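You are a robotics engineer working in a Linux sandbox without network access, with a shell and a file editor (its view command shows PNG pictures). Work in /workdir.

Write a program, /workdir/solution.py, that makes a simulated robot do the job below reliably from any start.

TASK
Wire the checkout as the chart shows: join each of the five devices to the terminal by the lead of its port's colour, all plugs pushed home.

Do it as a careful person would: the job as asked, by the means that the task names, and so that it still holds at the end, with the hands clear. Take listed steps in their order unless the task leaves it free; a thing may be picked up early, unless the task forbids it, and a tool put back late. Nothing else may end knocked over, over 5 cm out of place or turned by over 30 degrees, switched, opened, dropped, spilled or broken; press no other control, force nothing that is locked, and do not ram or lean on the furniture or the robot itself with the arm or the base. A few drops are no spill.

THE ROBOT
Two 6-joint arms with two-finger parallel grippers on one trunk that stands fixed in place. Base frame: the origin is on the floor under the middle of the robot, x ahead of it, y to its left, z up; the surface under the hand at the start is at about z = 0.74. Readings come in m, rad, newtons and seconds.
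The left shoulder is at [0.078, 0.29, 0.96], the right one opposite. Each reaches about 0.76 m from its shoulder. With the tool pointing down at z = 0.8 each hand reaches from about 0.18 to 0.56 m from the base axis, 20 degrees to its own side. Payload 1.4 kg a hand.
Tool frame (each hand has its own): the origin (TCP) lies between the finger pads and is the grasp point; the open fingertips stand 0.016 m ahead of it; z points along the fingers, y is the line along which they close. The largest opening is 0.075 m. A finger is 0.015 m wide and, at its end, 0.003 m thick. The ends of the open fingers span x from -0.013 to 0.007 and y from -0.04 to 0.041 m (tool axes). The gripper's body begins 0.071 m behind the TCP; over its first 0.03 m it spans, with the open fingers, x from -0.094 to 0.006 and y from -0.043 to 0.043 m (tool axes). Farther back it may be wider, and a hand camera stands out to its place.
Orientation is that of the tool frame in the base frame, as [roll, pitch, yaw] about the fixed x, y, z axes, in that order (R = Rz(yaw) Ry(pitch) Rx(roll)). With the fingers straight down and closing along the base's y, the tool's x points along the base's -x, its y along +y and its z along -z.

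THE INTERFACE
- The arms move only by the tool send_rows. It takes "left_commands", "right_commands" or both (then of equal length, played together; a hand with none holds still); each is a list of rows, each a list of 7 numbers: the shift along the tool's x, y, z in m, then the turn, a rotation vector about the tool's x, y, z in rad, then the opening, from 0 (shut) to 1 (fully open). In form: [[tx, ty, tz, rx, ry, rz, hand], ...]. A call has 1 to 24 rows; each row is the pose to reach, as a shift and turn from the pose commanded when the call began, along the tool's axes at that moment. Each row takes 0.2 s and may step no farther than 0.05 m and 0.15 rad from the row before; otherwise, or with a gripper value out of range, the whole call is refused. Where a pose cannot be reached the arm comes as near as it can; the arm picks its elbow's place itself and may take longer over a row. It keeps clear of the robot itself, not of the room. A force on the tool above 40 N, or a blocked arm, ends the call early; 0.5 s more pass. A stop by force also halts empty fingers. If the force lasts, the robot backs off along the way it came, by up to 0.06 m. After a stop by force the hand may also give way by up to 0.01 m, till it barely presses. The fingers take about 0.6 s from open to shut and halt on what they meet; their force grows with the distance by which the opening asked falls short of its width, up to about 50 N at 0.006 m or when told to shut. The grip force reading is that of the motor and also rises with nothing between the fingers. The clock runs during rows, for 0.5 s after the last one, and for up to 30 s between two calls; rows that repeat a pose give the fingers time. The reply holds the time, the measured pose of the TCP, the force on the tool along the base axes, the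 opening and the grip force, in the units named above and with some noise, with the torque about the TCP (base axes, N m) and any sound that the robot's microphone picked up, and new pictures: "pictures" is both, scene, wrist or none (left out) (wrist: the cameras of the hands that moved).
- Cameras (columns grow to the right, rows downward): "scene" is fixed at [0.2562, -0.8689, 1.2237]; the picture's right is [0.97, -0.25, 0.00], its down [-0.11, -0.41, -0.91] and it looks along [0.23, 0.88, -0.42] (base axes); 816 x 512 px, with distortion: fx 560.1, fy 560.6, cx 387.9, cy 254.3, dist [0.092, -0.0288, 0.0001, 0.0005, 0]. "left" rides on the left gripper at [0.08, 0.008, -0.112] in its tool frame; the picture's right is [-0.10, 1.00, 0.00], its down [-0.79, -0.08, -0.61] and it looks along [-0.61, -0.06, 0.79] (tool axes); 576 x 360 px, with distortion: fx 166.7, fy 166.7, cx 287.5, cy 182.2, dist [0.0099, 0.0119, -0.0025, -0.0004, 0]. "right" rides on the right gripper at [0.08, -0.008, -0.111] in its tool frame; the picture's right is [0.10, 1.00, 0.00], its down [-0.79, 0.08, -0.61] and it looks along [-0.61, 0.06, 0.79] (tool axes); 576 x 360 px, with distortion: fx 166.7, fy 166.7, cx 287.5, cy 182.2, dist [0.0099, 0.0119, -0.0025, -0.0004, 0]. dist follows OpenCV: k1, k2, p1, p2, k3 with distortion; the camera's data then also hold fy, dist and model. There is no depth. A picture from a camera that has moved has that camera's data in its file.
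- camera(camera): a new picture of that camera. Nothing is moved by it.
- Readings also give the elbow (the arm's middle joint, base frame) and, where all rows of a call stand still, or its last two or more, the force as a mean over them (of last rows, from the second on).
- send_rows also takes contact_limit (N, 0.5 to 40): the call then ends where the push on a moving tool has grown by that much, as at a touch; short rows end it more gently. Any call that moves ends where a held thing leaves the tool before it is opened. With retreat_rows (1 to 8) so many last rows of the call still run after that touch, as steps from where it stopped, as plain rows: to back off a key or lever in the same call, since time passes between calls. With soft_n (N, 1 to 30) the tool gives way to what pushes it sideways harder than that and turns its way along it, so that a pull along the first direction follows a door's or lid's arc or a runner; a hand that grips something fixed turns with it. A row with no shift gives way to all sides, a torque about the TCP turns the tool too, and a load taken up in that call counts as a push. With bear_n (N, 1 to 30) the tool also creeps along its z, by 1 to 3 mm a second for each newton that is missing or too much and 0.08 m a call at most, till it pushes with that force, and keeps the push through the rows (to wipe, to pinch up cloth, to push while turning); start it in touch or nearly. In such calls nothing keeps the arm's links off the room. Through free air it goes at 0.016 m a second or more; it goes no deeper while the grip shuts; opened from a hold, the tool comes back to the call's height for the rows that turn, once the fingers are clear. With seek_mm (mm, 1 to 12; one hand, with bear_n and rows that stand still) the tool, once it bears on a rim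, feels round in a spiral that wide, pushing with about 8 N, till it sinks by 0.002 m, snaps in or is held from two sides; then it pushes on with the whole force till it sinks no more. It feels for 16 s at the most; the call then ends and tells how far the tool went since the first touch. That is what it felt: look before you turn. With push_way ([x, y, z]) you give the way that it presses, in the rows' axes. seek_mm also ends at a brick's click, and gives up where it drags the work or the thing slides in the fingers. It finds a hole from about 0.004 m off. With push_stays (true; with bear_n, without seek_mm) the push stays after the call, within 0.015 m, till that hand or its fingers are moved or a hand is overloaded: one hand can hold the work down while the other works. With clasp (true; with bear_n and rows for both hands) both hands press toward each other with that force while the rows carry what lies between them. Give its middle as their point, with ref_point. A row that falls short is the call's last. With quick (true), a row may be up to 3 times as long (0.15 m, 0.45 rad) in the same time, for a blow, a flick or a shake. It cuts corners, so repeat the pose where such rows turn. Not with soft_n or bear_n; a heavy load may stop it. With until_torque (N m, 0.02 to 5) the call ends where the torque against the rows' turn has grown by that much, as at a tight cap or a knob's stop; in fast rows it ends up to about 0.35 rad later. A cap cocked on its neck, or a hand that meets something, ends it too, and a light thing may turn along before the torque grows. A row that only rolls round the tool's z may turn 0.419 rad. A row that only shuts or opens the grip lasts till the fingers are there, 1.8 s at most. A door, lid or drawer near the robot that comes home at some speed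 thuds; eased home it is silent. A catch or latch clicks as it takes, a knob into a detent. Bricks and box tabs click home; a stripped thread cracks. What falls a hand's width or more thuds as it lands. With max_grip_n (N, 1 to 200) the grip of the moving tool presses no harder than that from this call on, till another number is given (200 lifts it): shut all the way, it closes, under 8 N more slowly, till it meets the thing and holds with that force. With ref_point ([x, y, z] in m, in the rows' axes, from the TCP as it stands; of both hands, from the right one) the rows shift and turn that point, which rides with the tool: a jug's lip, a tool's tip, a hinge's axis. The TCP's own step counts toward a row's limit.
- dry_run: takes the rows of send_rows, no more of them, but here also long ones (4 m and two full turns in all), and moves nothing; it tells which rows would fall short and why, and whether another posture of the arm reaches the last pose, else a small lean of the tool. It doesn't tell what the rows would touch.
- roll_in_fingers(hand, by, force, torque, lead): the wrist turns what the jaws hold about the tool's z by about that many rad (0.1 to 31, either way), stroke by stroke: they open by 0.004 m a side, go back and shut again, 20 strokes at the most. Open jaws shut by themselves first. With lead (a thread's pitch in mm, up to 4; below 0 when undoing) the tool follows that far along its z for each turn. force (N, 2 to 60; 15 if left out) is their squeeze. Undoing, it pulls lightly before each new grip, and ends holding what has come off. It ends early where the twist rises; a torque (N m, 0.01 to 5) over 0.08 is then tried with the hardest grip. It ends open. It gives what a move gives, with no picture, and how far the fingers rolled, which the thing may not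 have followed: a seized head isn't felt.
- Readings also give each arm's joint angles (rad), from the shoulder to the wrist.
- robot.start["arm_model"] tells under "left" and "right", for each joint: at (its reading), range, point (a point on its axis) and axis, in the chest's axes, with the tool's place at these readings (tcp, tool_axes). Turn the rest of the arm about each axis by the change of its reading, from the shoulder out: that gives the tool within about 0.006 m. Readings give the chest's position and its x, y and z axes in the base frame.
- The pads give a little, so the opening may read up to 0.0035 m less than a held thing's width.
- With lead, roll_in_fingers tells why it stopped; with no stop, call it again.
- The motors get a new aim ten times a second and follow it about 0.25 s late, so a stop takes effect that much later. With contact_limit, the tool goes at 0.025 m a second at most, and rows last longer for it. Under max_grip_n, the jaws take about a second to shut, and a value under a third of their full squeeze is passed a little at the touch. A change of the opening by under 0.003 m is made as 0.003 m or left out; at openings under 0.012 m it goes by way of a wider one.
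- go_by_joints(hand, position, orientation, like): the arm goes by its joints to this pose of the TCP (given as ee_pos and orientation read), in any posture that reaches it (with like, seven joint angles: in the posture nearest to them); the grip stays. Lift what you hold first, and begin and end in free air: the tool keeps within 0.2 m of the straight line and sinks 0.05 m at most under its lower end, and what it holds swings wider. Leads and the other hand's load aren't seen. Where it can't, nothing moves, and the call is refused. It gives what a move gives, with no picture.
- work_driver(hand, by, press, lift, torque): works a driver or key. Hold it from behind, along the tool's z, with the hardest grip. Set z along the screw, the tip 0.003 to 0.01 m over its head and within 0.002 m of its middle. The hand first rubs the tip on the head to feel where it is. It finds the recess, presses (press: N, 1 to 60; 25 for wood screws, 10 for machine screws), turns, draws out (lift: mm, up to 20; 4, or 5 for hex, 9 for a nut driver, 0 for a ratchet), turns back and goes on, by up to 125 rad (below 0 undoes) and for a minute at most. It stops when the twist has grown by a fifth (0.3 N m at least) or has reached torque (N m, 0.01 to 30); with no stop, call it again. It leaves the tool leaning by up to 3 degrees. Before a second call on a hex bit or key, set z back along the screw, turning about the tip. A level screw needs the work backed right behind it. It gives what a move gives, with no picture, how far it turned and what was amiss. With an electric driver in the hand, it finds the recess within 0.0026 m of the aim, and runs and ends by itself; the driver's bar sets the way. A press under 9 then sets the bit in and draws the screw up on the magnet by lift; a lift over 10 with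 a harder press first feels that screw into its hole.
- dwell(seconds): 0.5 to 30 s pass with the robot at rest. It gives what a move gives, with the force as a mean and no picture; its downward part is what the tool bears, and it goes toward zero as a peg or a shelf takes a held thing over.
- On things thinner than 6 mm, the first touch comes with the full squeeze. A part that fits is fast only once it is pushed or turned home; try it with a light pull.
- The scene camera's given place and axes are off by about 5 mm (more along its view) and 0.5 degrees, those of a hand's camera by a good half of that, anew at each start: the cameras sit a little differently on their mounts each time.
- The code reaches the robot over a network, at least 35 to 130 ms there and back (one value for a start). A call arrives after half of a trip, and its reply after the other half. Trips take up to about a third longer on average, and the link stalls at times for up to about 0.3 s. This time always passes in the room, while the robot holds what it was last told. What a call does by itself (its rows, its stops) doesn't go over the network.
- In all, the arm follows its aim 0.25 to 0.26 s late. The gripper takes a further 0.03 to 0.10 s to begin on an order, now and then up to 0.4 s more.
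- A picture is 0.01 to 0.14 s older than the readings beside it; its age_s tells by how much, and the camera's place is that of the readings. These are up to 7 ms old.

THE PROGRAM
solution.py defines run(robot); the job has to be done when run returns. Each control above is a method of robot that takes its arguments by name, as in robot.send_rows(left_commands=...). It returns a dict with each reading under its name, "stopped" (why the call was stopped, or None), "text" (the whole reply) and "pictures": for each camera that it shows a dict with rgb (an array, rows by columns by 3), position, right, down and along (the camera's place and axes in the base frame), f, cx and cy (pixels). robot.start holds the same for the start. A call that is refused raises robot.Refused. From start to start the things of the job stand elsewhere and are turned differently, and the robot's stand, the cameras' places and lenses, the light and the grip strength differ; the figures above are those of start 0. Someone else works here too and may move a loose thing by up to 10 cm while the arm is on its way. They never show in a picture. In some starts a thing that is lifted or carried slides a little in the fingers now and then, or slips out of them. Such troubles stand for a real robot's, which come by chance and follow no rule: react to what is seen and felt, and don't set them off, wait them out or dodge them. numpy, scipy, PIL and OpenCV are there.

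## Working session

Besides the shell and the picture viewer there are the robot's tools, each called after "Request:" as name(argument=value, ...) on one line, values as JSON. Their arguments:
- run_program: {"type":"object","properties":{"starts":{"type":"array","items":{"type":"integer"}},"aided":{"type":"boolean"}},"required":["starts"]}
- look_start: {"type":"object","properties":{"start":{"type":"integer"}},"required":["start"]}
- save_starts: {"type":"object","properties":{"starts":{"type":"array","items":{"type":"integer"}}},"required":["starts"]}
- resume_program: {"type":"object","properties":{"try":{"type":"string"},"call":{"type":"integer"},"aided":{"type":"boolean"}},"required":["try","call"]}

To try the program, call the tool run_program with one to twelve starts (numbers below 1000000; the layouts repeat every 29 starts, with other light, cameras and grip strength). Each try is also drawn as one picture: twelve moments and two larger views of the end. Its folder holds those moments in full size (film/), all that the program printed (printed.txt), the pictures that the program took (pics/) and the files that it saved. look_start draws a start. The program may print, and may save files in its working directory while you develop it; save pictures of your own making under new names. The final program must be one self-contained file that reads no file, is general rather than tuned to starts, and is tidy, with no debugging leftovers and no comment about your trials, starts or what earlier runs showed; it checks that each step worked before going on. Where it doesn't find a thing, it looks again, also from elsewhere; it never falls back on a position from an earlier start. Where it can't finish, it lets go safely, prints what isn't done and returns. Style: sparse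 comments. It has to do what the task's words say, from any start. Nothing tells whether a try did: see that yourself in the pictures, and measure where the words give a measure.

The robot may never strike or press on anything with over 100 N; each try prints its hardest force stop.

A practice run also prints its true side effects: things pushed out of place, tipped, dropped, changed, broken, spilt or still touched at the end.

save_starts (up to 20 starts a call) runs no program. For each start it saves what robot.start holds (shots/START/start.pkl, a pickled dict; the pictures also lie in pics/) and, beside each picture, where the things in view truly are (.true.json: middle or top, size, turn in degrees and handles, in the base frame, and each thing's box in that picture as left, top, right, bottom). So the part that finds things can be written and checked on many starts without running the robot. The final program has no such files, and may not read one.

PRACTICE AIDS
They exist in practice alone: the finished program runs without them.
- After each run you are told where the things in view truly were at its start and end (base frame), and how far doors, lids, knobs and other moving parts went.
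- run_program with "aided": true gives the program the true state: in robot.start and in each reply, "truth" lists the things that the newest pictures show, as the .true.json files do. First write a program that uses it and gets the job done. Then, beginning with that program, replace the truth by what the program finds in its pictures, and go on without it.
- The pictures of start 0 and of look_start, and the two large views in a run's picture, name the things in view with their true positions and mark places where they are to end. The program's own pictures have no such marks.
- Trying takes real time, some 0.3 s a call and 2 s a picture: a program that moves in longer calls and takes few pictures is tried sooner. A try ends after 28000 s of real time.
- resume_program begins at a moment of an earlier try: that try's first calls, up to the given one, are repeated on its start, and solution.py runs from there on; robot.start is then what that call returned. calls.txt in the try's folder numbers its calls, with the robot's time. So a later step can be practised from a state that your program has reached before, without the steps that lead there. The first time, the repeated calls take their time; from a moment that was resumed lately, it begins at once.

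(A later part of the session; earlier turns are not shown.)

```bash
cd /workdir; ls; wc -l src/*.py; cat dev/fin.sh dev/mk.sh; cat src/a_arm.py
```

```text
__pycache__
dev
pics
runs
shots
solution.py
src
src_022
src_024
src_026
src_030
src_033
src_035
src_old
start0
tmp
  350 src/a_arm.py
  353 src/b_view.py
  202 src/c_plug.py
  442 src/d_job.py
  336 src/e_plan.py
   61 src/z_dev.py
 1744 total
#!/bin/bash
cd /workdir; cat src/[a-e]_*.py | grep -v '#D$' > solution.py; python3 -m py_compile solution.py; wc -l solution.py
#!/bin/bash
cd /workdir; cat src/[a-e]_*.py src/z_dev.py $1 > solution.py; python3 -m py_compile solution.py
"""Wire the checkout: plug each lead into the two ports of its colour.

The port plates serve as landmarks. Every wrist picture refines the place of the
row of ports and the errors of the arms, so that plug and port are measured in one frame.
"""
import cv2
import numpy as np
from scipy import ndimage, special
from scipy.spatial.transform import Rotation

UP = np.array([0.0, 0.0, 1.0])
TABLE = 0.74
PORT_Z = TABLE + 0.034
COLOURS = ("red", "blue", "green", "yellow", "white")
PLATE = (0.014, 0.012)
HOLE = {"red": (0.003, 0.003), "blue": (0.0062, 0.0046), "green": (0.0065, 0.0027),
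        "yellow": (0.0065, 0.0027), "white": (0.0021, 0.0021)}
LABEL = 0.018
# The room between the last port on the left and the wall.
WALL = 0.198
COUNTER_RGB = np.array([107.0, 130.0, 120.0])
GOOD_PLATE = (0.84, 0.68)

ROUND_PINS = ("red", "white")
# Half sizes of a plug's body, and the length of the metal in front of it.
BODY = np.array([0.0148, 0.0088, 0.0078])
ROUNDING = 0.002
# The height at which a lying plug's middle shows; its shaded underside does not.
LEVEL = TABLE + BODY[2] + 0.0013
PIN = {"red": 0.010, "blue": 0.014, "green": 0.010, "yellow": 0.010, "white": 0.015}
FULL_TINT = {"red": 0.5, "blue": 0.25, "green": 0.16, "yellow": 0.35, "white": 0.2}
# How far a plug may differ from where it is expected: shifts and turns in its own axes.
LYING = np.array([0.01, 0.01, 1e-5, 1e-3, 1e-3, 0.2])
GRIPPED = np.array([0.002, 0.004, 1e-5, 1e-3, 1e-3, 0.01])
CARRIED = np.array([0.0003, 0.0003, 0.0003, 1e-3, 1e-3, 1e-3])
SLID = np.array([0.003, 0.002, 0.002, 1e-3, 1e-3, 1e-3])
ASKEW = np.array([0.004, 0.003, 0.003, 0.02, 0.2, 0.02])
SEATED = np.array([0.004, 0.001, 0.0005, 0.01, 0.01, 0.02])
SLIDES = [(x, 0, z) for x in (-0.005, 0, 0.005) for z in (-0.003, 0, 0.003)]
CELL = 0.004

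# The fingers' tilt, and how far behind a plug's middle they hold it to keep clear of the device.
PLUGGING = (((0.6, 0.0), (0.72, 0.0)), ((0.45, 0.006),), ((0.23, 0.018),))
LEANING = ((0.6, 0.0), (0.3, 0.0), (0.1, 0.008), (0.0, 0.0))
TAKING = ((0.6, 0.0), (0.72, 0.0), (0.3, 0.0), (0.22, 0.012), (0.1, 0.008), (0.0, 0.0))
OPEN = 0.032
HAND = np.array([(x, y * side, z) for side in (-1, 1) for x, y, z in (
    (-0.011, 0.019, 0.016), (0.005, 0.019, 0.016), (-0.027, 0.022, -0.01), (-0.047, 0.025, -0.032),
    (-0.094, 0.043, -0.06))])
# The balls (middle, radius) with which the robot keeps a hand clear of its trunk.
BALLS = np.array([(0.088, 0.0, -0.119, 0.032)] + [(x, y * side, z, radius) for side in (-1, 1) for x, y, z, radius in (
    (0.004, 0.041, 0.02, 0.018), (-0.099, 0.06, -0.045, 0.013), (-0.014, 0.026, -0.028, 0.05))])
DEVICE_TOP = TABLE + 0.085
CARRY_Z = PORT_Z + 0.026
# Ways for a carried plug to get round the trunk, nearer to the row or higher, the slightest first.
DODGES = sorted(((0.02 * i, 0.025 * j) for i in range(9) for j in range(4)), key=lambda way: way[0] + 3.1 * way[1])

JOINTS = [0, 1, 3, 4, 5, 6]
TRUNK = np.array([0.161, 0.433, 0.86])
TRUNK_CORE = TRUNK - [0.01, 0.011, 0.02]
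STIFFNESS = np.array([80.0, 80.0, 80.0, 10.0, 10.0, 10.0])
DRAG = np.array([0.004, 0.013, 0.009, 0.008, 0.005, 0.005])
# Expected errors of an arm: joint offsets, sag, play, and the camera's turn and shift on its mount.
ARM_MEAN = np.r_[np.zeros(7), 0.001, np.zeros(16)]
ARM_SPREAD = np.r_[[0.02] * 3, [0.05] * 3, 1e-4, 0.0005, 0.0005, 0.004, 0.01, 0.01,
                   [0.003] * 6, [0.004] * 3, [0.003] * 3]
SLACK = np.array([0.001, 0.001, 0.0015, 0.002, 0.003, 0.003])


class Trouble(Exception):
    """A step did not work."""


class Unreachable(Trouble):
    """An arm cannot take a pose."""


class Missed(Trouble):
    """A plug was not got hold of."""


class Stuck(Missed):
    """A plug cannot be got at where it lies."""


FAULTS = (Trouble, ValueError, IndexError, cv2.error)


def turn(vector):
    return cv2.Rodrigues(np.asarray(vector, float))[0]


def turn_between(start, end):
    return Rotation.from_matrix(end @ start.T).as_rotvec()


def heading(yaw):
    return np.array([np.cos(yaw), np.sin(yaw), 0.0])


def wrap(angle):
    return (angle + np.pi) % (2 * np.pi) - np.pi


def hand_axes(yaw, tilt):
    """Fingers down, leaning forward by tilt, with the camera behind them."""
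    return turn(yaw * UP) @ turn([0, -tilt, 0]) @ np.diag([-1.0, 1.0, -1.0])


class Arm:
    def __init__(self, robot, name):
        self.robot, self.name = robot, name
        start = robot.start
        model = start["arm_model"][name]
        self.side = 1 if name == "left" else -1
        self.chest = np.array(start["chest position"])
        self.rest, self.limits, self.axes, self.pivots = (
            np.array(model[key], float)[JOINTS] for key in ("at", "range", "axis", "point"))
        self.axes /= np.linalg.norm(self.axes, axis=1, keepdims=True)
        self.tcp = np.array(model["tcp"])
        self.tool = Rotation.from_matrix(np.array(model["tool_axes"]).T).as_matrix()
        self.shoulder = self.chest + self.pivots[0]
        self.errors = ARM_MEAN.copy()
        self.slack, self.heard, self.cast = np.zeros(6), set(), COUNTER_RGB
        self.wall, self.stop, self.adrift, self.astray = None, None, 0, np.zeros(3)
        self.q, self.play = self.rest.copy(), np.zeros(6)
        self.read(start)
        self.command = self.q.copy()
        self.grip = min(1.0, self.opening / 0.075)
        p, R = self.chain(self.q)[:2]
        picture = start["pictures"][name]
        axes = np.array([picture[key] for key in ("right", "down", "along")]).T
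        self.mount = R.T @ (picture["position"] - p), Rotation.from_matrix(R.T @ axes).as_matrix()

    def chain(self, q):
        """The tool's place and axes, and the joints' axes and pivots."""
        R, t = np.eye(3), self.chest
        axes, pivots = np.empty((6, 3)), np.empty((6, 3))
        for j in range(6):
            axes[j], pivots[j] = R @ self.axes[j], R @ self.pivots[j] + t
            R = R @ turn(self.axes[j] * (q[j] - self.rest[j]))
            t = pivots[j] - R @ self.pivots[j]
        return R @ self.tcp + t, R @ self.tool, axes, pivots

    def jacobian(self, q, point):
        axes, pivots = self.chain(q)[2:]
        return np.vstack([np.cross(axes, point - pivots).T, axes.T])

    def solve(self, p, R, seed=None):
        """Joint angles for a pose, and by how much they miss it."""
        if seed is None:
            swing = -np.arctan2(*(p - 0.2 * R[:, 2] - self.shoulder)[1::-1])
            seed = [swing, 0.6, 1.8, 0.2, 1.57, wrap(swing + np.arctan2(-R[0, 1], R[1, 1]))]
        q = np.array(seed, float)
        for _ in range(40):
            at, now, axes, pivots = self.chain(q)
            miss = np.r_[p - at, turn_between(now, R)]
            if np.abs(miss).max() < 1e-6:
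                break
            J = np.vstack([np.cross(axes, at - pivots).T, axes.T])
            step = np.linalg.solve(J.T @ J + 1e-5 * np.eye(6), J.T @ miss)
            q = np.clip(q + step / max(1.0, np.abs(step).max() / 0.3), *self.limits.T)
        return q, np.linalg.norm(miss)

    def nearby(self, p, R, seed):
        """Joint angles for a pose, close to the given ones."""
        q, miss = self.solve(p, R, seed)
        if miss > 0.01 or q[2] < min(0.4, seed[2]) or np.abs(q - seed).max() > 0.9:
            raise Unreachable(f"the {self.name} arm cannot reach that far")
        return q

    def clearance(self, p, R):
        """How far the hand is from the trunk and the shoulder."""
        balls = p + (BALLS[:, :3] + [0, self.mount[0][1], 0] * (BALLS[:, 1:2] == 0)) @ R.T
        trunk = np.linalg.norm(np.maximum(np.abs(balls) - TRUNK_CORE, 0), axis=1)
        shoulder = np.linalg.norm((balls - self.shoulder)[:, :2], axis=1) - 0.04
        return (np.minimum(trunk, shoulder) - BALLS[:, 3]).min()

    def ease(self, p, R):
        """How far a pose is from the joints' limits, full stretch, the trunk and the wall; below 0 if out of reach."""
        if np.linalg.norm(p - 0.2 * R[:, 2] - self.shoulder) > 0.6:
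            return -1.0
        q, miss = self.solve(p, R)
        reading = q - self.errors[:6]
        gaps = [self.clearance(p, R) - 0.003, self.clearance(*self.chain(reading)[:2]) - 0.002]
        if self.wall is not None:
            normal, place = self.wall
            hand = p + np.vstack([HAND, self.mount[0]]) @ R.T
            gaps += [place - (self.chain(q)[3][2:] @ normal).max() - 0.055, place - (hand @ normal).max() - 0.015]
        return min((reading - self.limits[:, 0]).min() - 0.06, (self.limits[:, 1] - reading).min() - 0.06,
                   (reading[2] - 0.6) / 2, 20 * min(gaps)) - 10 * miss

    def read(self, reply):
        name = self.name
        R = Rotation.from_euler("xyz", reply[name + "_orientation"]).as_matrix()
        q = self.solve(np.array(reply[name + "_ee_pos"]), R, np.array(reply[name + "_joint angles"])[JOINTS])[0]
        self.play = np.clip(self.play - (q - self.q) / 0.003, -1, 1)
        self.q = q
        self.opening = reply[name + "_opening"]
        self.force = np.array(reply[name + "_force"])
        p, R, axes, pivots = self.chain(q)
        links = [(pivots[1] + pivots[2]) / 2, (pivots[2] + pivots[3]) / 2, pivots[4], p - 0.11 * R[:, 2]]
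        weight = sum(np.sum(np.cross(centre - pivots, -load * UP) * axes, 1) * (np.arange(6) <= last)
                     for centre, load, last in zip(links, (14, 10, 8, 9), (1, 2, 3, 5)))
        self.terms = np.hstack([np.eye(6), np.diag(weight), np.diag(self.play)])

    def angles(self):
        return self.q + self.terms @ self.errors[:18] + self.slack

    def pose(self):
        return self.chain(self.angles())[:2]

    def camera(self, angles):
        p, R = self.chain(angles)[:2]
        axes = R @ self.mount[1] @ turn(self.errors[18:21])
        return p + R @ self.mount[0] + axes @ self.errors[21:], axes

    def send(self, commands, **options):
        """Play joint commands as rows."""
        p, R = self.chain(self.command)[:2]
        rows = []
        for q in commands:
            to, axes = self.chain(q)[:2]
            rows.append([float(x) for x in (*R.T @ (to - p), *R.T @ turn_between(R, axes), self.grip)])
        try:
            reply = self.robot.send_rows(**{self.name + "_commands": rows}, **options)
        except self.robot.Refused as refusal:
            raise Trouble(f"a move was refused: {refusal}")
        self.read(reply)
        self.command = np.array(commands[-1])
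        self.stop = reply["stopped"] or "out of reach" in reply["text"] and "a pose was out of reach"
        if self.stop:
            self.command, self.adrift = self.q.copy(), 2
        self.heard |= {sound for sound in ("snap", "pop") if sound in reply["text"].partition("heard")[2]}
        return reply

    def move(self, p, R, step=0.035, by=()):
        """Go along straight lines to a pose, by way of others."""
        q = self.angles()
        lag = np.clip(self.command - self.q, -0.03, 0.03) + self.q - q
        poses, commands = [self.pose(), *by, (p, R)], []
        for (start, axes), (end, turned) in zip(poses, poses[1:]):
            swing = turn_between(axes, turned)
            count = int(max(np.linalg.norm(end - start) / step, np.linalg.norm(swing) / (3 * step))) + 1
            for share in np.arange(1, count + 1) / count:
                q = self.nearby(start + share * (end - start), turn(share * swing) @ axes, q)
                commands.append(q + lag)
        self.play_out(commands)
        # After a stop the commanded pose is known only roughly.
        if self.adrift and len(commands) > 1 and np.linalg.norm(self.pose()[0] - p) < 0.012:
            self.command, self.adrift = self.ahead(), self.adrift - 1

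    def rise(self, height, step=0.035, aside=0.0):
        """Lift the hand, nearer to the shoulder if the arm would come to full stretch."""
        p, R = self.pose()
        for share in np.arange(0, 0.15, 0.01):
            to = np.r_[(p + aside + share * (self.shoulder - p))[:2], height]
            q, miss = self.solve(to, R, self.angles())
            if q[2] > min(0.6, self.q[2]) and miss < 0.001:
                break
        self.move(to, R, step)

    def glide(self, p, R):
        """A move in free air: along a straight line that bends round the trunk, or else by the joints."""
        start, axes = self.pose()
        shares = np.linspace(0, 1, 2 + int(np.linalg.norm(p - start) / 0.034))[1:-1]
        way = [(start + share * (p - start), turn(share * turn_between(axes, R)) @ axes) for share in shares]
        try:
            self.move(p, R, by=[self.dodge(*pose) for pose in way] * any(self.clearance(*pose) < 0.012 for pose in way))
        except Unreachable:
            q, miss = self.solve(p, R)
            heights = [self.chain(between)[0][2] for between in np.linspace(self.angles(), q, 9)]
            if miss > 0.01 or min(heights) < min(heights[0], p[2]) - 0.015:
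                raise
            self.play_out([q + self.q - self.angles()])
        self.astray += 0.3 * (self.chain(self.ahead())[0] - self.chain(self.command)[0] - self.astray)
        if np.linalg.norm(self.astray) > 0.0065:
            self.adrift, self.astray = 2, np.zeros(3)

    def dodge(self, p, R):
        """The pose, shifted outward and up as far as is needed to pass the trunk."""
        away = heading(np.arctan2(*(p - self.shoulder)[1::-1])) + 0.6 * UP
        for distance in np.arange(0, 0.1, 0.005):
            if self.clearance(p + distance * away, R) > 0.012:
                break
        return p + distance * away, R

    def ahead(self):
        """Where the command must be if the arm is in free air: just ahead of it, by the joints' friction."""
        return self.q - self.play * DRAG

    def spaced(self, commands):
        """Commands with as many more between them as the rows' limits ask for."""
        rows, last = [], self.command
        for q in commands:
            (a, A), (b, B) = self.chain(last)[:2], self.chain(q)[:2]
            parts = 1 + int(max(np.linalg.norm(b - a) / 0.042, np.linalg.norm(turn_between(A, B)) / 0.125,
                                np.abs(q - last).max() / 0.25))
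            rows += [last + (q - last) * (i + 1) / parts for i in range(parts)]
            last = q
        return rows

    def play_out(self, commands, **options):
        rows = self.spaced(commands)
        for i in range(0, len(rows), 24):
            self.send(rows[i:i + 24], **options)
            if self.stop:
                raise Trouble(f"the {self.name} arm was stopped: {self.stop}")
        if not self.adrift and self.strain() > 0.035:
            self.relax()
            raise Trouble(f"the {self.name} arm fell short")

    def strain(self):
        return np.linalg.norm(self.chain(self.command)[0] - self.chain(self.q)[0])

    def relax(self):
        self.send(self.spaced([self.q])[:24])
        if self.strain() > 0.015:
            self.command, self.adrift = self.q.copy(), 2

    def shift(self, p, R, gain=0.85):
        """One small correction toward a pose."""
        q = self.angles()
        self.play_out([self.command + gain * (self.nearby(p, R, q) - q)])

    def lower(self, p, R):
        """Come down to a pose or to a touch from just above, in steps that correct the drift. Gives the miss."""
        limit = self.force[2] + 8
        for gap in (0.02, 0.013, 0.007, 0.003, 0, 0, 0, 0, 0):
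            miss = self.pose()[0] - p
            if np.linalg.norm(miss) < 0.002 or self.force[2] > limit or self.strain() > 0.022 and not self.adrift:
                break
            if miss[2] > gap or not gap:
                self.shift(p + gap * UP, R)
        return self.pose()[0] - p

    def pulse(self, point, force, travel=0.0):
        """Push at a point by the joints' springs. The force rises and falls again within one call."""
        lag = self.jacobian(self.angles(), point)[:3].T @ force / STIFFNESS
        low, high = (self.q + travel + share * lag for share in (2.5 / np.linalg.norm(force), 1))
        self.send(self.spaced([low, (low + high) / 2, high, high, high, (low + high) / 2, low])[:24])

    def set_grip(self, width, force=200):
        self.grip = width / 0.075
        self.play_out([self.q] * 3, max_grip_n=force)

    def picture(self):
        return View(self, self.send([self.command], pictures="wrist")["pictures"][self.name])
```

```bash
cd /workdir; cat src/e_plan.py
```

```text
class Job(Hands):
    """Decides what to take next, and where to put it."""

    def __init__(self, robot):
        super().__init__(robot)
        self.counter = None
        self.failures, self.misses, self.setbacks, self.shifted = (dict.fromkeys(COLOURS, 0) for _ in range(4))
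        self.laid = {colour: [] for colour in COLOURS}
        self.doubtful = set()

    def scan(self, place, depth):
        try:
            self.counter.update(self.look_down(place, depth))
        except Trouble as trouble:
            print(f"A look at the counter failed: {trouble}")
        note("plugs", self)  #D

    def search(self, colour):
        """Look, from ever farther off, until all loose plugs of a colour are known."""
        row, counter, tried = self.row, self.counter, []
        near = [(0, 0), (0.08, -0.04), (-0.08, -0.04), (0.05, 0.07), (-0.05, 0.07)]
        far = [(side * far, 0) for far in (0.18, 0.32, 0.46, 0.6) for side in (1, -1)]
        while counter.missing(colour) and len(tried) < 14:
            spots = counter.whereabouts(colour) + (near if (counter.owner == colour).sum() > 150 else near + far)
            spots = [spot for spot in np.minimum(spots, [row.places.max() + 0.16, 0.21])
                     if spot[0] > row.places.min() - 0.17 and all(np.linalg.norm(spot - old) > 0.045 for old in tried)]
            if not spots:
                return
            tried.append(spots[0])
            self.scan(*spots[0])

    def order(self):
        """The leads still to be wired: one that is begun, then those with a wide span and a short way.

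        A lead that closes the gap between the trunk and the row comes last.
        """
        row = self.row

        def rank(colour):
            first, last = map(row.place, row.of_colour(colour))
            places = [row.spot(plug.middle)[0] for plug in self.counter.plugs[colour]]
            way = abs(np.mean(places or self.counter.whereabouts(colour)[0]) - (first + last) / 2)
            tight = any(grip.tilt < 0.3 for port in row.free(colour) for grip in self.pluggers(port))
            return self.failures[colour] // 6, len(row.free(colour)), way - 0.3 * (last - first) + tight

        return sorted((colour for colour in COLOURS if row.free(colour) and self.failures[colour] < 18), key=rank)

    def handle(self, grip, plug, action):
        """Take a loose plug and do something with it, provided that it lies as it was thought to."""
        row, known = self.row, self.counter.plugs[plug.colour]
        others = [other for other in known if other is not plug]
        known.clear()
        seen, view = self.hover(grip, plug)
        if np.linalg.norm(seen.middle - plug.middle) > 0.015 or abs(wrap(seen.yaw - plug.yaw)) > 0.3:
            known += others + [seen]
            return
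        wired = {port.colour for port in row.ports if port.filled} - {plug.colour}
        covered = cable_at(view, seen, (-0.01, 0.045), wired)

        def take():
            hold = self.grasp(grip, seen)
            self.misses[plug.colour] = 0
            if covered:
                note("covered")  #D
                self.back_out(hold, grip)
            return hold

        self.work_on(grip, seen, take, action)

    def work_on(self, grip, plug, take, action):
        """Take a plug, act and let go, whatever happens."""
        row, arm, hold = self.row, grip.arm, None
        try:
            hold = take()
            action(hold)
        except FAULTS:
            note("trouble", traceback.format_exc().split("\n")[-2])  #D
            if hold and abs(arm.opening - hold.width) < 0.003:
                self.give_up(hold, grip)
            raise
        finally:
            place, depth = row.spot(arm.pose()[0])
            place += np.clip(row.spot(plug.middle)[0] - place, -0.07, 0.07)
            self.counter.forget(plug.colour, np.array([place, max(depth, 0.13)]))
            self.let_go(arm)

    def give_up(self, hold, grip, dislike=lambda spots: 0.0):
        """Draw a plug back from the row and lay it down."""
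        row, plug = self.row, hold.plug()
        if row.spot(plug.tip)[1] < 0.015:
            port = min(row.of_colour(hold.colour), key=lambda port: np.linalg.norm(self.offset(hold, port)))
            self.pull(hold, port)
        place, depth = row.spot(plug.middle)
        spot = self.find_spot(plug, grip, lambda spots: dislike(spots) + 3 * np.maximum(0.14 - spots[..., 1], 0))
        self.lay(hold, *(spot or (place, max(depth, 0.1), plug.yaw)))

    def find_spot(self, plug, grip, dislike, takers=None):
        """The cheapest spot to lay a plug on with this grip, from which one of the takers can take it again."""
        row, counter = self.row, self.counter
        spots, room = counter.spots[::4, ::4], counter.room(plug.colour)[::4, ::4]

        def beyond(spot, distance):
            return np.linalg.norm(spots - spot, axis=-1) - distance

        cost = beyond(row.spot(plug.middle), 0) + dislike(spots)
        cost += 8 * np.maximum(0.032 - room, 0) + 3 * np.maximum(spots[..., 1] - 0.17, 0) + 9 * (spots[..., 1] < 0.07)
        cost += sum(5 * np.maximum(beyond([row.place(port), 0], 0.19), 0)
                    for port in row.of_colour(plug.colour) if port.filled)
        cost += sum(5 * np.maximum(-beyond(row.spot(other.middle), 0.06), 0)
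                    for other in counter.plugs[plug.colour] if other is not plug)
        cost += 3 * np.maximum(-beyond(row.spot(TRUNK), 0.17), 0) + (spots[..., 0] > row.spot(TRUNK)[0])
        cost += sum(0.04 * (beyond(spot, 0.03) < 0) for spot in self.laid[plug.colour])
        options = sorted((cost[i, j] + 0.06 * abs(angle), *spots[i, j], row.yaw + angle)
                         for i, j in np.argwhere(cost < 2) for angle in (0.0, 0.5, -0.5, 1.0, -1.0)
                         if abs(wrap(row.yaw + angle - plug.yaw)) < 2)
        takers = takers or [Grip(arm, 0.6) for arm in self.arms]
        for _, place, depth, yaw in options[:1500]:
            middle = row.point(place, depth, LEVEL)
            if self.fits(grip, middle, yaw, 0.03) and any(
                    all(self.fits(taker, middle, yaw + twist, 0.06) for twist in (-0.35, 0.35)) for taker in takers):
                return place, depth, yaw
        return None

    def shift(self, plug, dislike, takers=None):
        """Lay a plug elsewhere."""
        self.shifted[plug.colour] += 1
        for grip in self.grips(plug.middle, plug.yaw)[:5]:
            spot = self.find_spot(plug, grip, dislike, takers)
            if spot:
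                note("shift", self, plug, grip, spot)  #D
                self.laid[plug.colour].append(spot[:2])
                return self.handle(grip, plug, lambda hold: self.lay(hold, *spot))
        raise Stuck(f"the {plug.colour} plug cannot be moved")

    def find_drag(self, colour):
        """A grip, spot, yaw and way for drawing a lead by its cable into the open and toward its ports."""
        row = self.row
        middle = np.mean([row.place(port) for port in row.of_colour(colour)])
        for spot, along in self.counter.strands(colour):
            ways = np.array([[middle, 0.28] - spot, [middle - spot[0], 0.01], [0, 1]])
            for yaw in along + np.array([0.0, 0.5, -0.5]):
                for grip in self.grips(row.point(*spot, TABLE + 0.002), yaw, False):
                    for way in 0.08 * ways / np.linalg.norm(ways, axis=1, keepdims=True):
                        if self.fits(grip, row.point(*spot + way, TABLE + 0.01), yaw):
                            return grip, spot, yaw, way
        raise Trouble(f"the {colour} lead is out of reach")

    def drag(self, colour):
        self.scan(*self.find_drag(colour)[1])
        grip, spot, yaw, way = self.find_drag(colour)
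        note("==== drag", colour, grip.arm.name, grip.tilt, spot, round(yaw, 2), way)  #D
        self.counter.forget(colour, spot + way / 2)
        self.pinch(grip, spot, yaw, way)

    def clear_way(self, colour, order):
        """Move one plug from where this lead is going to lie. Tells whether there was one."""
        row, counter = self.row, self.counter
        blockers = [plug for other in order if other != colour and self.shifted[other] < 6
                    for plug in counter.plugs[other] if counter.cover(colour, row.spot(plug.middle)) < 1]
        if not blockers:
            return False
        plug = max(blockers, key=lambda plug: (bool(self.grips(plug.middle, plug.yaw)), row.spot(plug.middle)[1]))
        earlier = order[1:order.index(plug.colour)]
        try:
            self.shift(plug, lambda spots: 9.0 * (counter.cover(colour, spots) < 1.17)
                       + 0.08 * np.any([counter.cover(other, spots) < 1.17 for other in earlier], 0))
        except Trouble as trouble:
            note("TROUBLE", trouble)  #D
            self.count(plug.colour, trouble)
        return True

    def wire(self, colour):
        """Plug in one plug of a lead, or bring it within reach of the arm that can. The plug that leads goes first."""
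        row, failures = self.row, self.failures[colour]
        plugs = sorted(self.counter.plugs[colour], key=lambda plug: row.spot(plug.middle)[0])
        ports = row.free(colour)
        if not plugs:
            raise Stuck(f"no {colour} plug was found")
        if len(plugs) < len(ports):
            ports = [ports[int(row.spot(plugs[0].middle)[0] > self.counter.whereabouts(colour)[0])]]
        pairs = list(zip(plugs, ports))
        if (sum(row.place(port) - row.spot(plug.middle)[0] for plug, port in pairs) > 0) != (failures % 8 > 5):
            pairs.reverse()
        plug, port = pairs[0]
        takers = self.pluggers(port)
        if not takers:
            raise Trouble(f"a {colour} port is out of reach")
        grips = self.choose(takers, plug.middle, plug.yaw)
        if not grips and any(np.linalg.norm(row.spot(plug.middle) - spot) < 0.05 for spot in self.laid[colour]):
            grips = self.choose(self.pluggers(port, PLUGGING[-1:]), plug.middle, plug.yaw)
        for grip in grips if abs(wrap(plug.yaw - row.yaw)) < 2 else ():
            note("wire", self, plug, grip, port)  #D
            return self.handle(grip, plug, lambda hold: self.insert(hold, grip, port, failures % 3 < 2))
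        if len(pairs) == 1 or self.grips(plug.middle, plug.yaw):
            return self.shift(plug, lambda spots: 1.3 * np.maximum(np.abs(spots[..., 0] - row.place(port)) - 0.12, 0),
                              takers)
        other = pairs[1][0]
        self.shift(other, lambda spots: 3 * np.maximum(row.spot(other.middle)[1] + 0.08 - spots[..., 1], 0))

    def look_at_seat(self, place):
        """A close picture of the plugs round a place of the row, with landmarks if that can be had."""
        row, view = self.row, None
        for tilt, depth, near in ((0.15, 0.03, 0.01), (0.4, 0.045, 0.01), (0.6, 0.06, 0.04), (0.6, 0.07, 0.3)):
            arm = self.best_arm(row.point(place, depth, 0.832), hand_axes(row.yaw, tilt))
            pose = self.reachable(arm, place, depth, 0.832, 0.0, tilt)
            if pose and abs(row.spot(pose[0])[0] - place) < near:
                arm.grip = 0.0
                self.travel(arm, *pose, height=0.832)
                view = self.look(arm)
                if len(view.marks) >= 2:
                    break
        if view is None:
            raise Trouble("a port is out of sight")
        return view

    def inspect(self, ports):
        """See which of these ports hold a plug, and push home one that stands out. Tells whether all was as thought."""
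        row, view, proud, right = self.row, None, [], True
        way = -self.active.side
        for port in sorted(ports, key=lambda port: way * row.place(port)):
            seat = row.seat(port)
            if view is None or abs((view.eye - seat.middle) @ row.along) > 0.06:
                view = self.look_at_seat(row.place(port) + 0.025 * way)
            fits = [best_fit(view, row, seat, SEATED, [(-out, 0, 0)]) for out in (0.0, 0.003, 0.006, 0.01)]
            out, plug = max((((seat.middle - plug.middle) @ row.inward, plug) for plug in fits),
                            key=lambda fit: fit[1].score - (fit[0] < -0.0012) - 5 * fit[0])
            note("seat", self, port, plug)  #D
            bare = view.plate(row.middle(port), row.along, port.colour, 0.003)[1]
            there = bare < 0.55 if port.filled else bare < 0.4 and plug.score > 0.35
            if there and port.pushes < 3 and (not port.filled or out > (0.0035 if port.pushes else 0.0015)):
                proud.append((port, Plug(port.colour, seat.middle - max(out, 0) * row.inward, seat.axes)))
            elif port.filled and not there:
                port.filled = right = False
                self.counter.forget(port.colour, np.array([row.place(port), 0.1]))
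        for port, plug in proud:
            self.push_home(port, plug)
        return right and not proud

    def work_on_seated(self, port, plug, action):
        takers = self.pluggers(port)
        if not takers:
            raise Trouble(f"a {port.colour} port is out of reach")
        grip = max(takers, key=lambda grip: grip.arm.ease(*grip.pose(plug.middle, plug.yaw, rolled=True)) - grip.tilt)
        note("wire", self, plug, grip, port)  #D
        self.work_on(grip, plug, lambda: self.grasp_seated(grip, plug), lambda hold: action(hold, grip))

    def push_home(self, port, plug):
        """Push on a plug that stands out. One that had not snapped in before and does not now is taken out."""
        latched = port.filled and not port.pushes
        port.pushes += 1

        def action(hold, grip):
            self.press(hold, port)
            port.filled |= latched
            if not port.filled:
                self.give_up(hold, grip)

        self.work_on_seated(port, plug, action)

    def tow_out(self, port):
        """Unplug a lead whose other plug cannot be brought to its port, and tow it into the open."""
        self.work_on_seated(port, self.row.seat(port), lambda hold, grip: self.give_up(
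            hold, grip, lambda spots: 3 * np.maximum(0.19 - spots[..., 1], 0)))

    def count(self, colour, trouble):
        """Keep track of what goes wrong with a lead."""
        self.failures[colour] += 1
        self.setbacks[colour] += 1
        self.misses[colour] += isinstance(trouble, Missed) + isinstance(trouble, Stuck)
        if isinstance(trouble, Stuck) and self.counter.missing(colour):
            self.doubtful.update(self.row.of_colour(colour))

    def step(self, order):
        """Do the next thing toward wiring the first of these leads."""
        row, colour = self.row, order[0]
        for other in order:
            if self.misses[other] > 1:
                self.misses[other] = 0
                self.search(other)
                return self.drag(other)
        for other in order:
            if other == colour or self.counter.missing(other) == 2 and self.failures[other] < 3:
                self.search(other)
        seated = [port for port in row.of_colour(colour) if port.filled]
        if seated and self.setbacks[colour] > 5:
            self.setbacks[colour] = 0
            self.tow_out(seated[0])
        elif seated or not self.clear_way(colour, order):
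            self.wire(colour)

    def work(self):
        row = self.row
        self.survey()
        self.counter = Counter(row)
        places = np.linspace(row.places.min() - 0.05, row.places.max() + 0.05, 5)
        for place in places if self.active.side < 0 else places[::-1]:
            self.scan(place, 0.15)
        for colour in COLOURS:
            self.search(colour)
        for _ in range(140):
            order = self.order()
            if sum(self.failures.values()) > 14: break  #D
            if not order or any("pop" in arm.heard for arm in self.arms):
                self.doubtful.update(port for port in row.ports if port.filled)
            try:
                if self.doubtful or not order:
                    ports, self.doubtful = self.doubtful, set()
                    for arm in self.arms:
                        arm.heard.clear()
                    if self.inspect(ports) and not order:
                        return
                else:
                    self.step(order)
            except FAULTS as trouble:
                note("TROUBLE", trouble if isinstance(trouble, Trouble) else traceback.format_exc())  #D
                if order:
                    self.count(order[0], trouble)

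    def finish(self):
        """Take the hands clear, and tell what is not done."""
        for arm in sorted(self.arms, key=lambda arm: arm is not self.active):
            try:
                self.stow(arm)
            except FAULTS as trouble:
                print(f"The {arm.name} hand is not back at rest: {trouble}")
        left = [colour for colour in COLOURS if sum(port.filled for port in self.row.of_colour(colour)) < 2]
        print(f"Not wired: the {', '.join(left)} lead." if left else "All ten plugs are home.")


def run(robot):
    job = Job(robot)
    try:
        job.work()
    except FAULTS as trouble:
        print(f"The work was broken off: {trouble}")
    job.finish()
```

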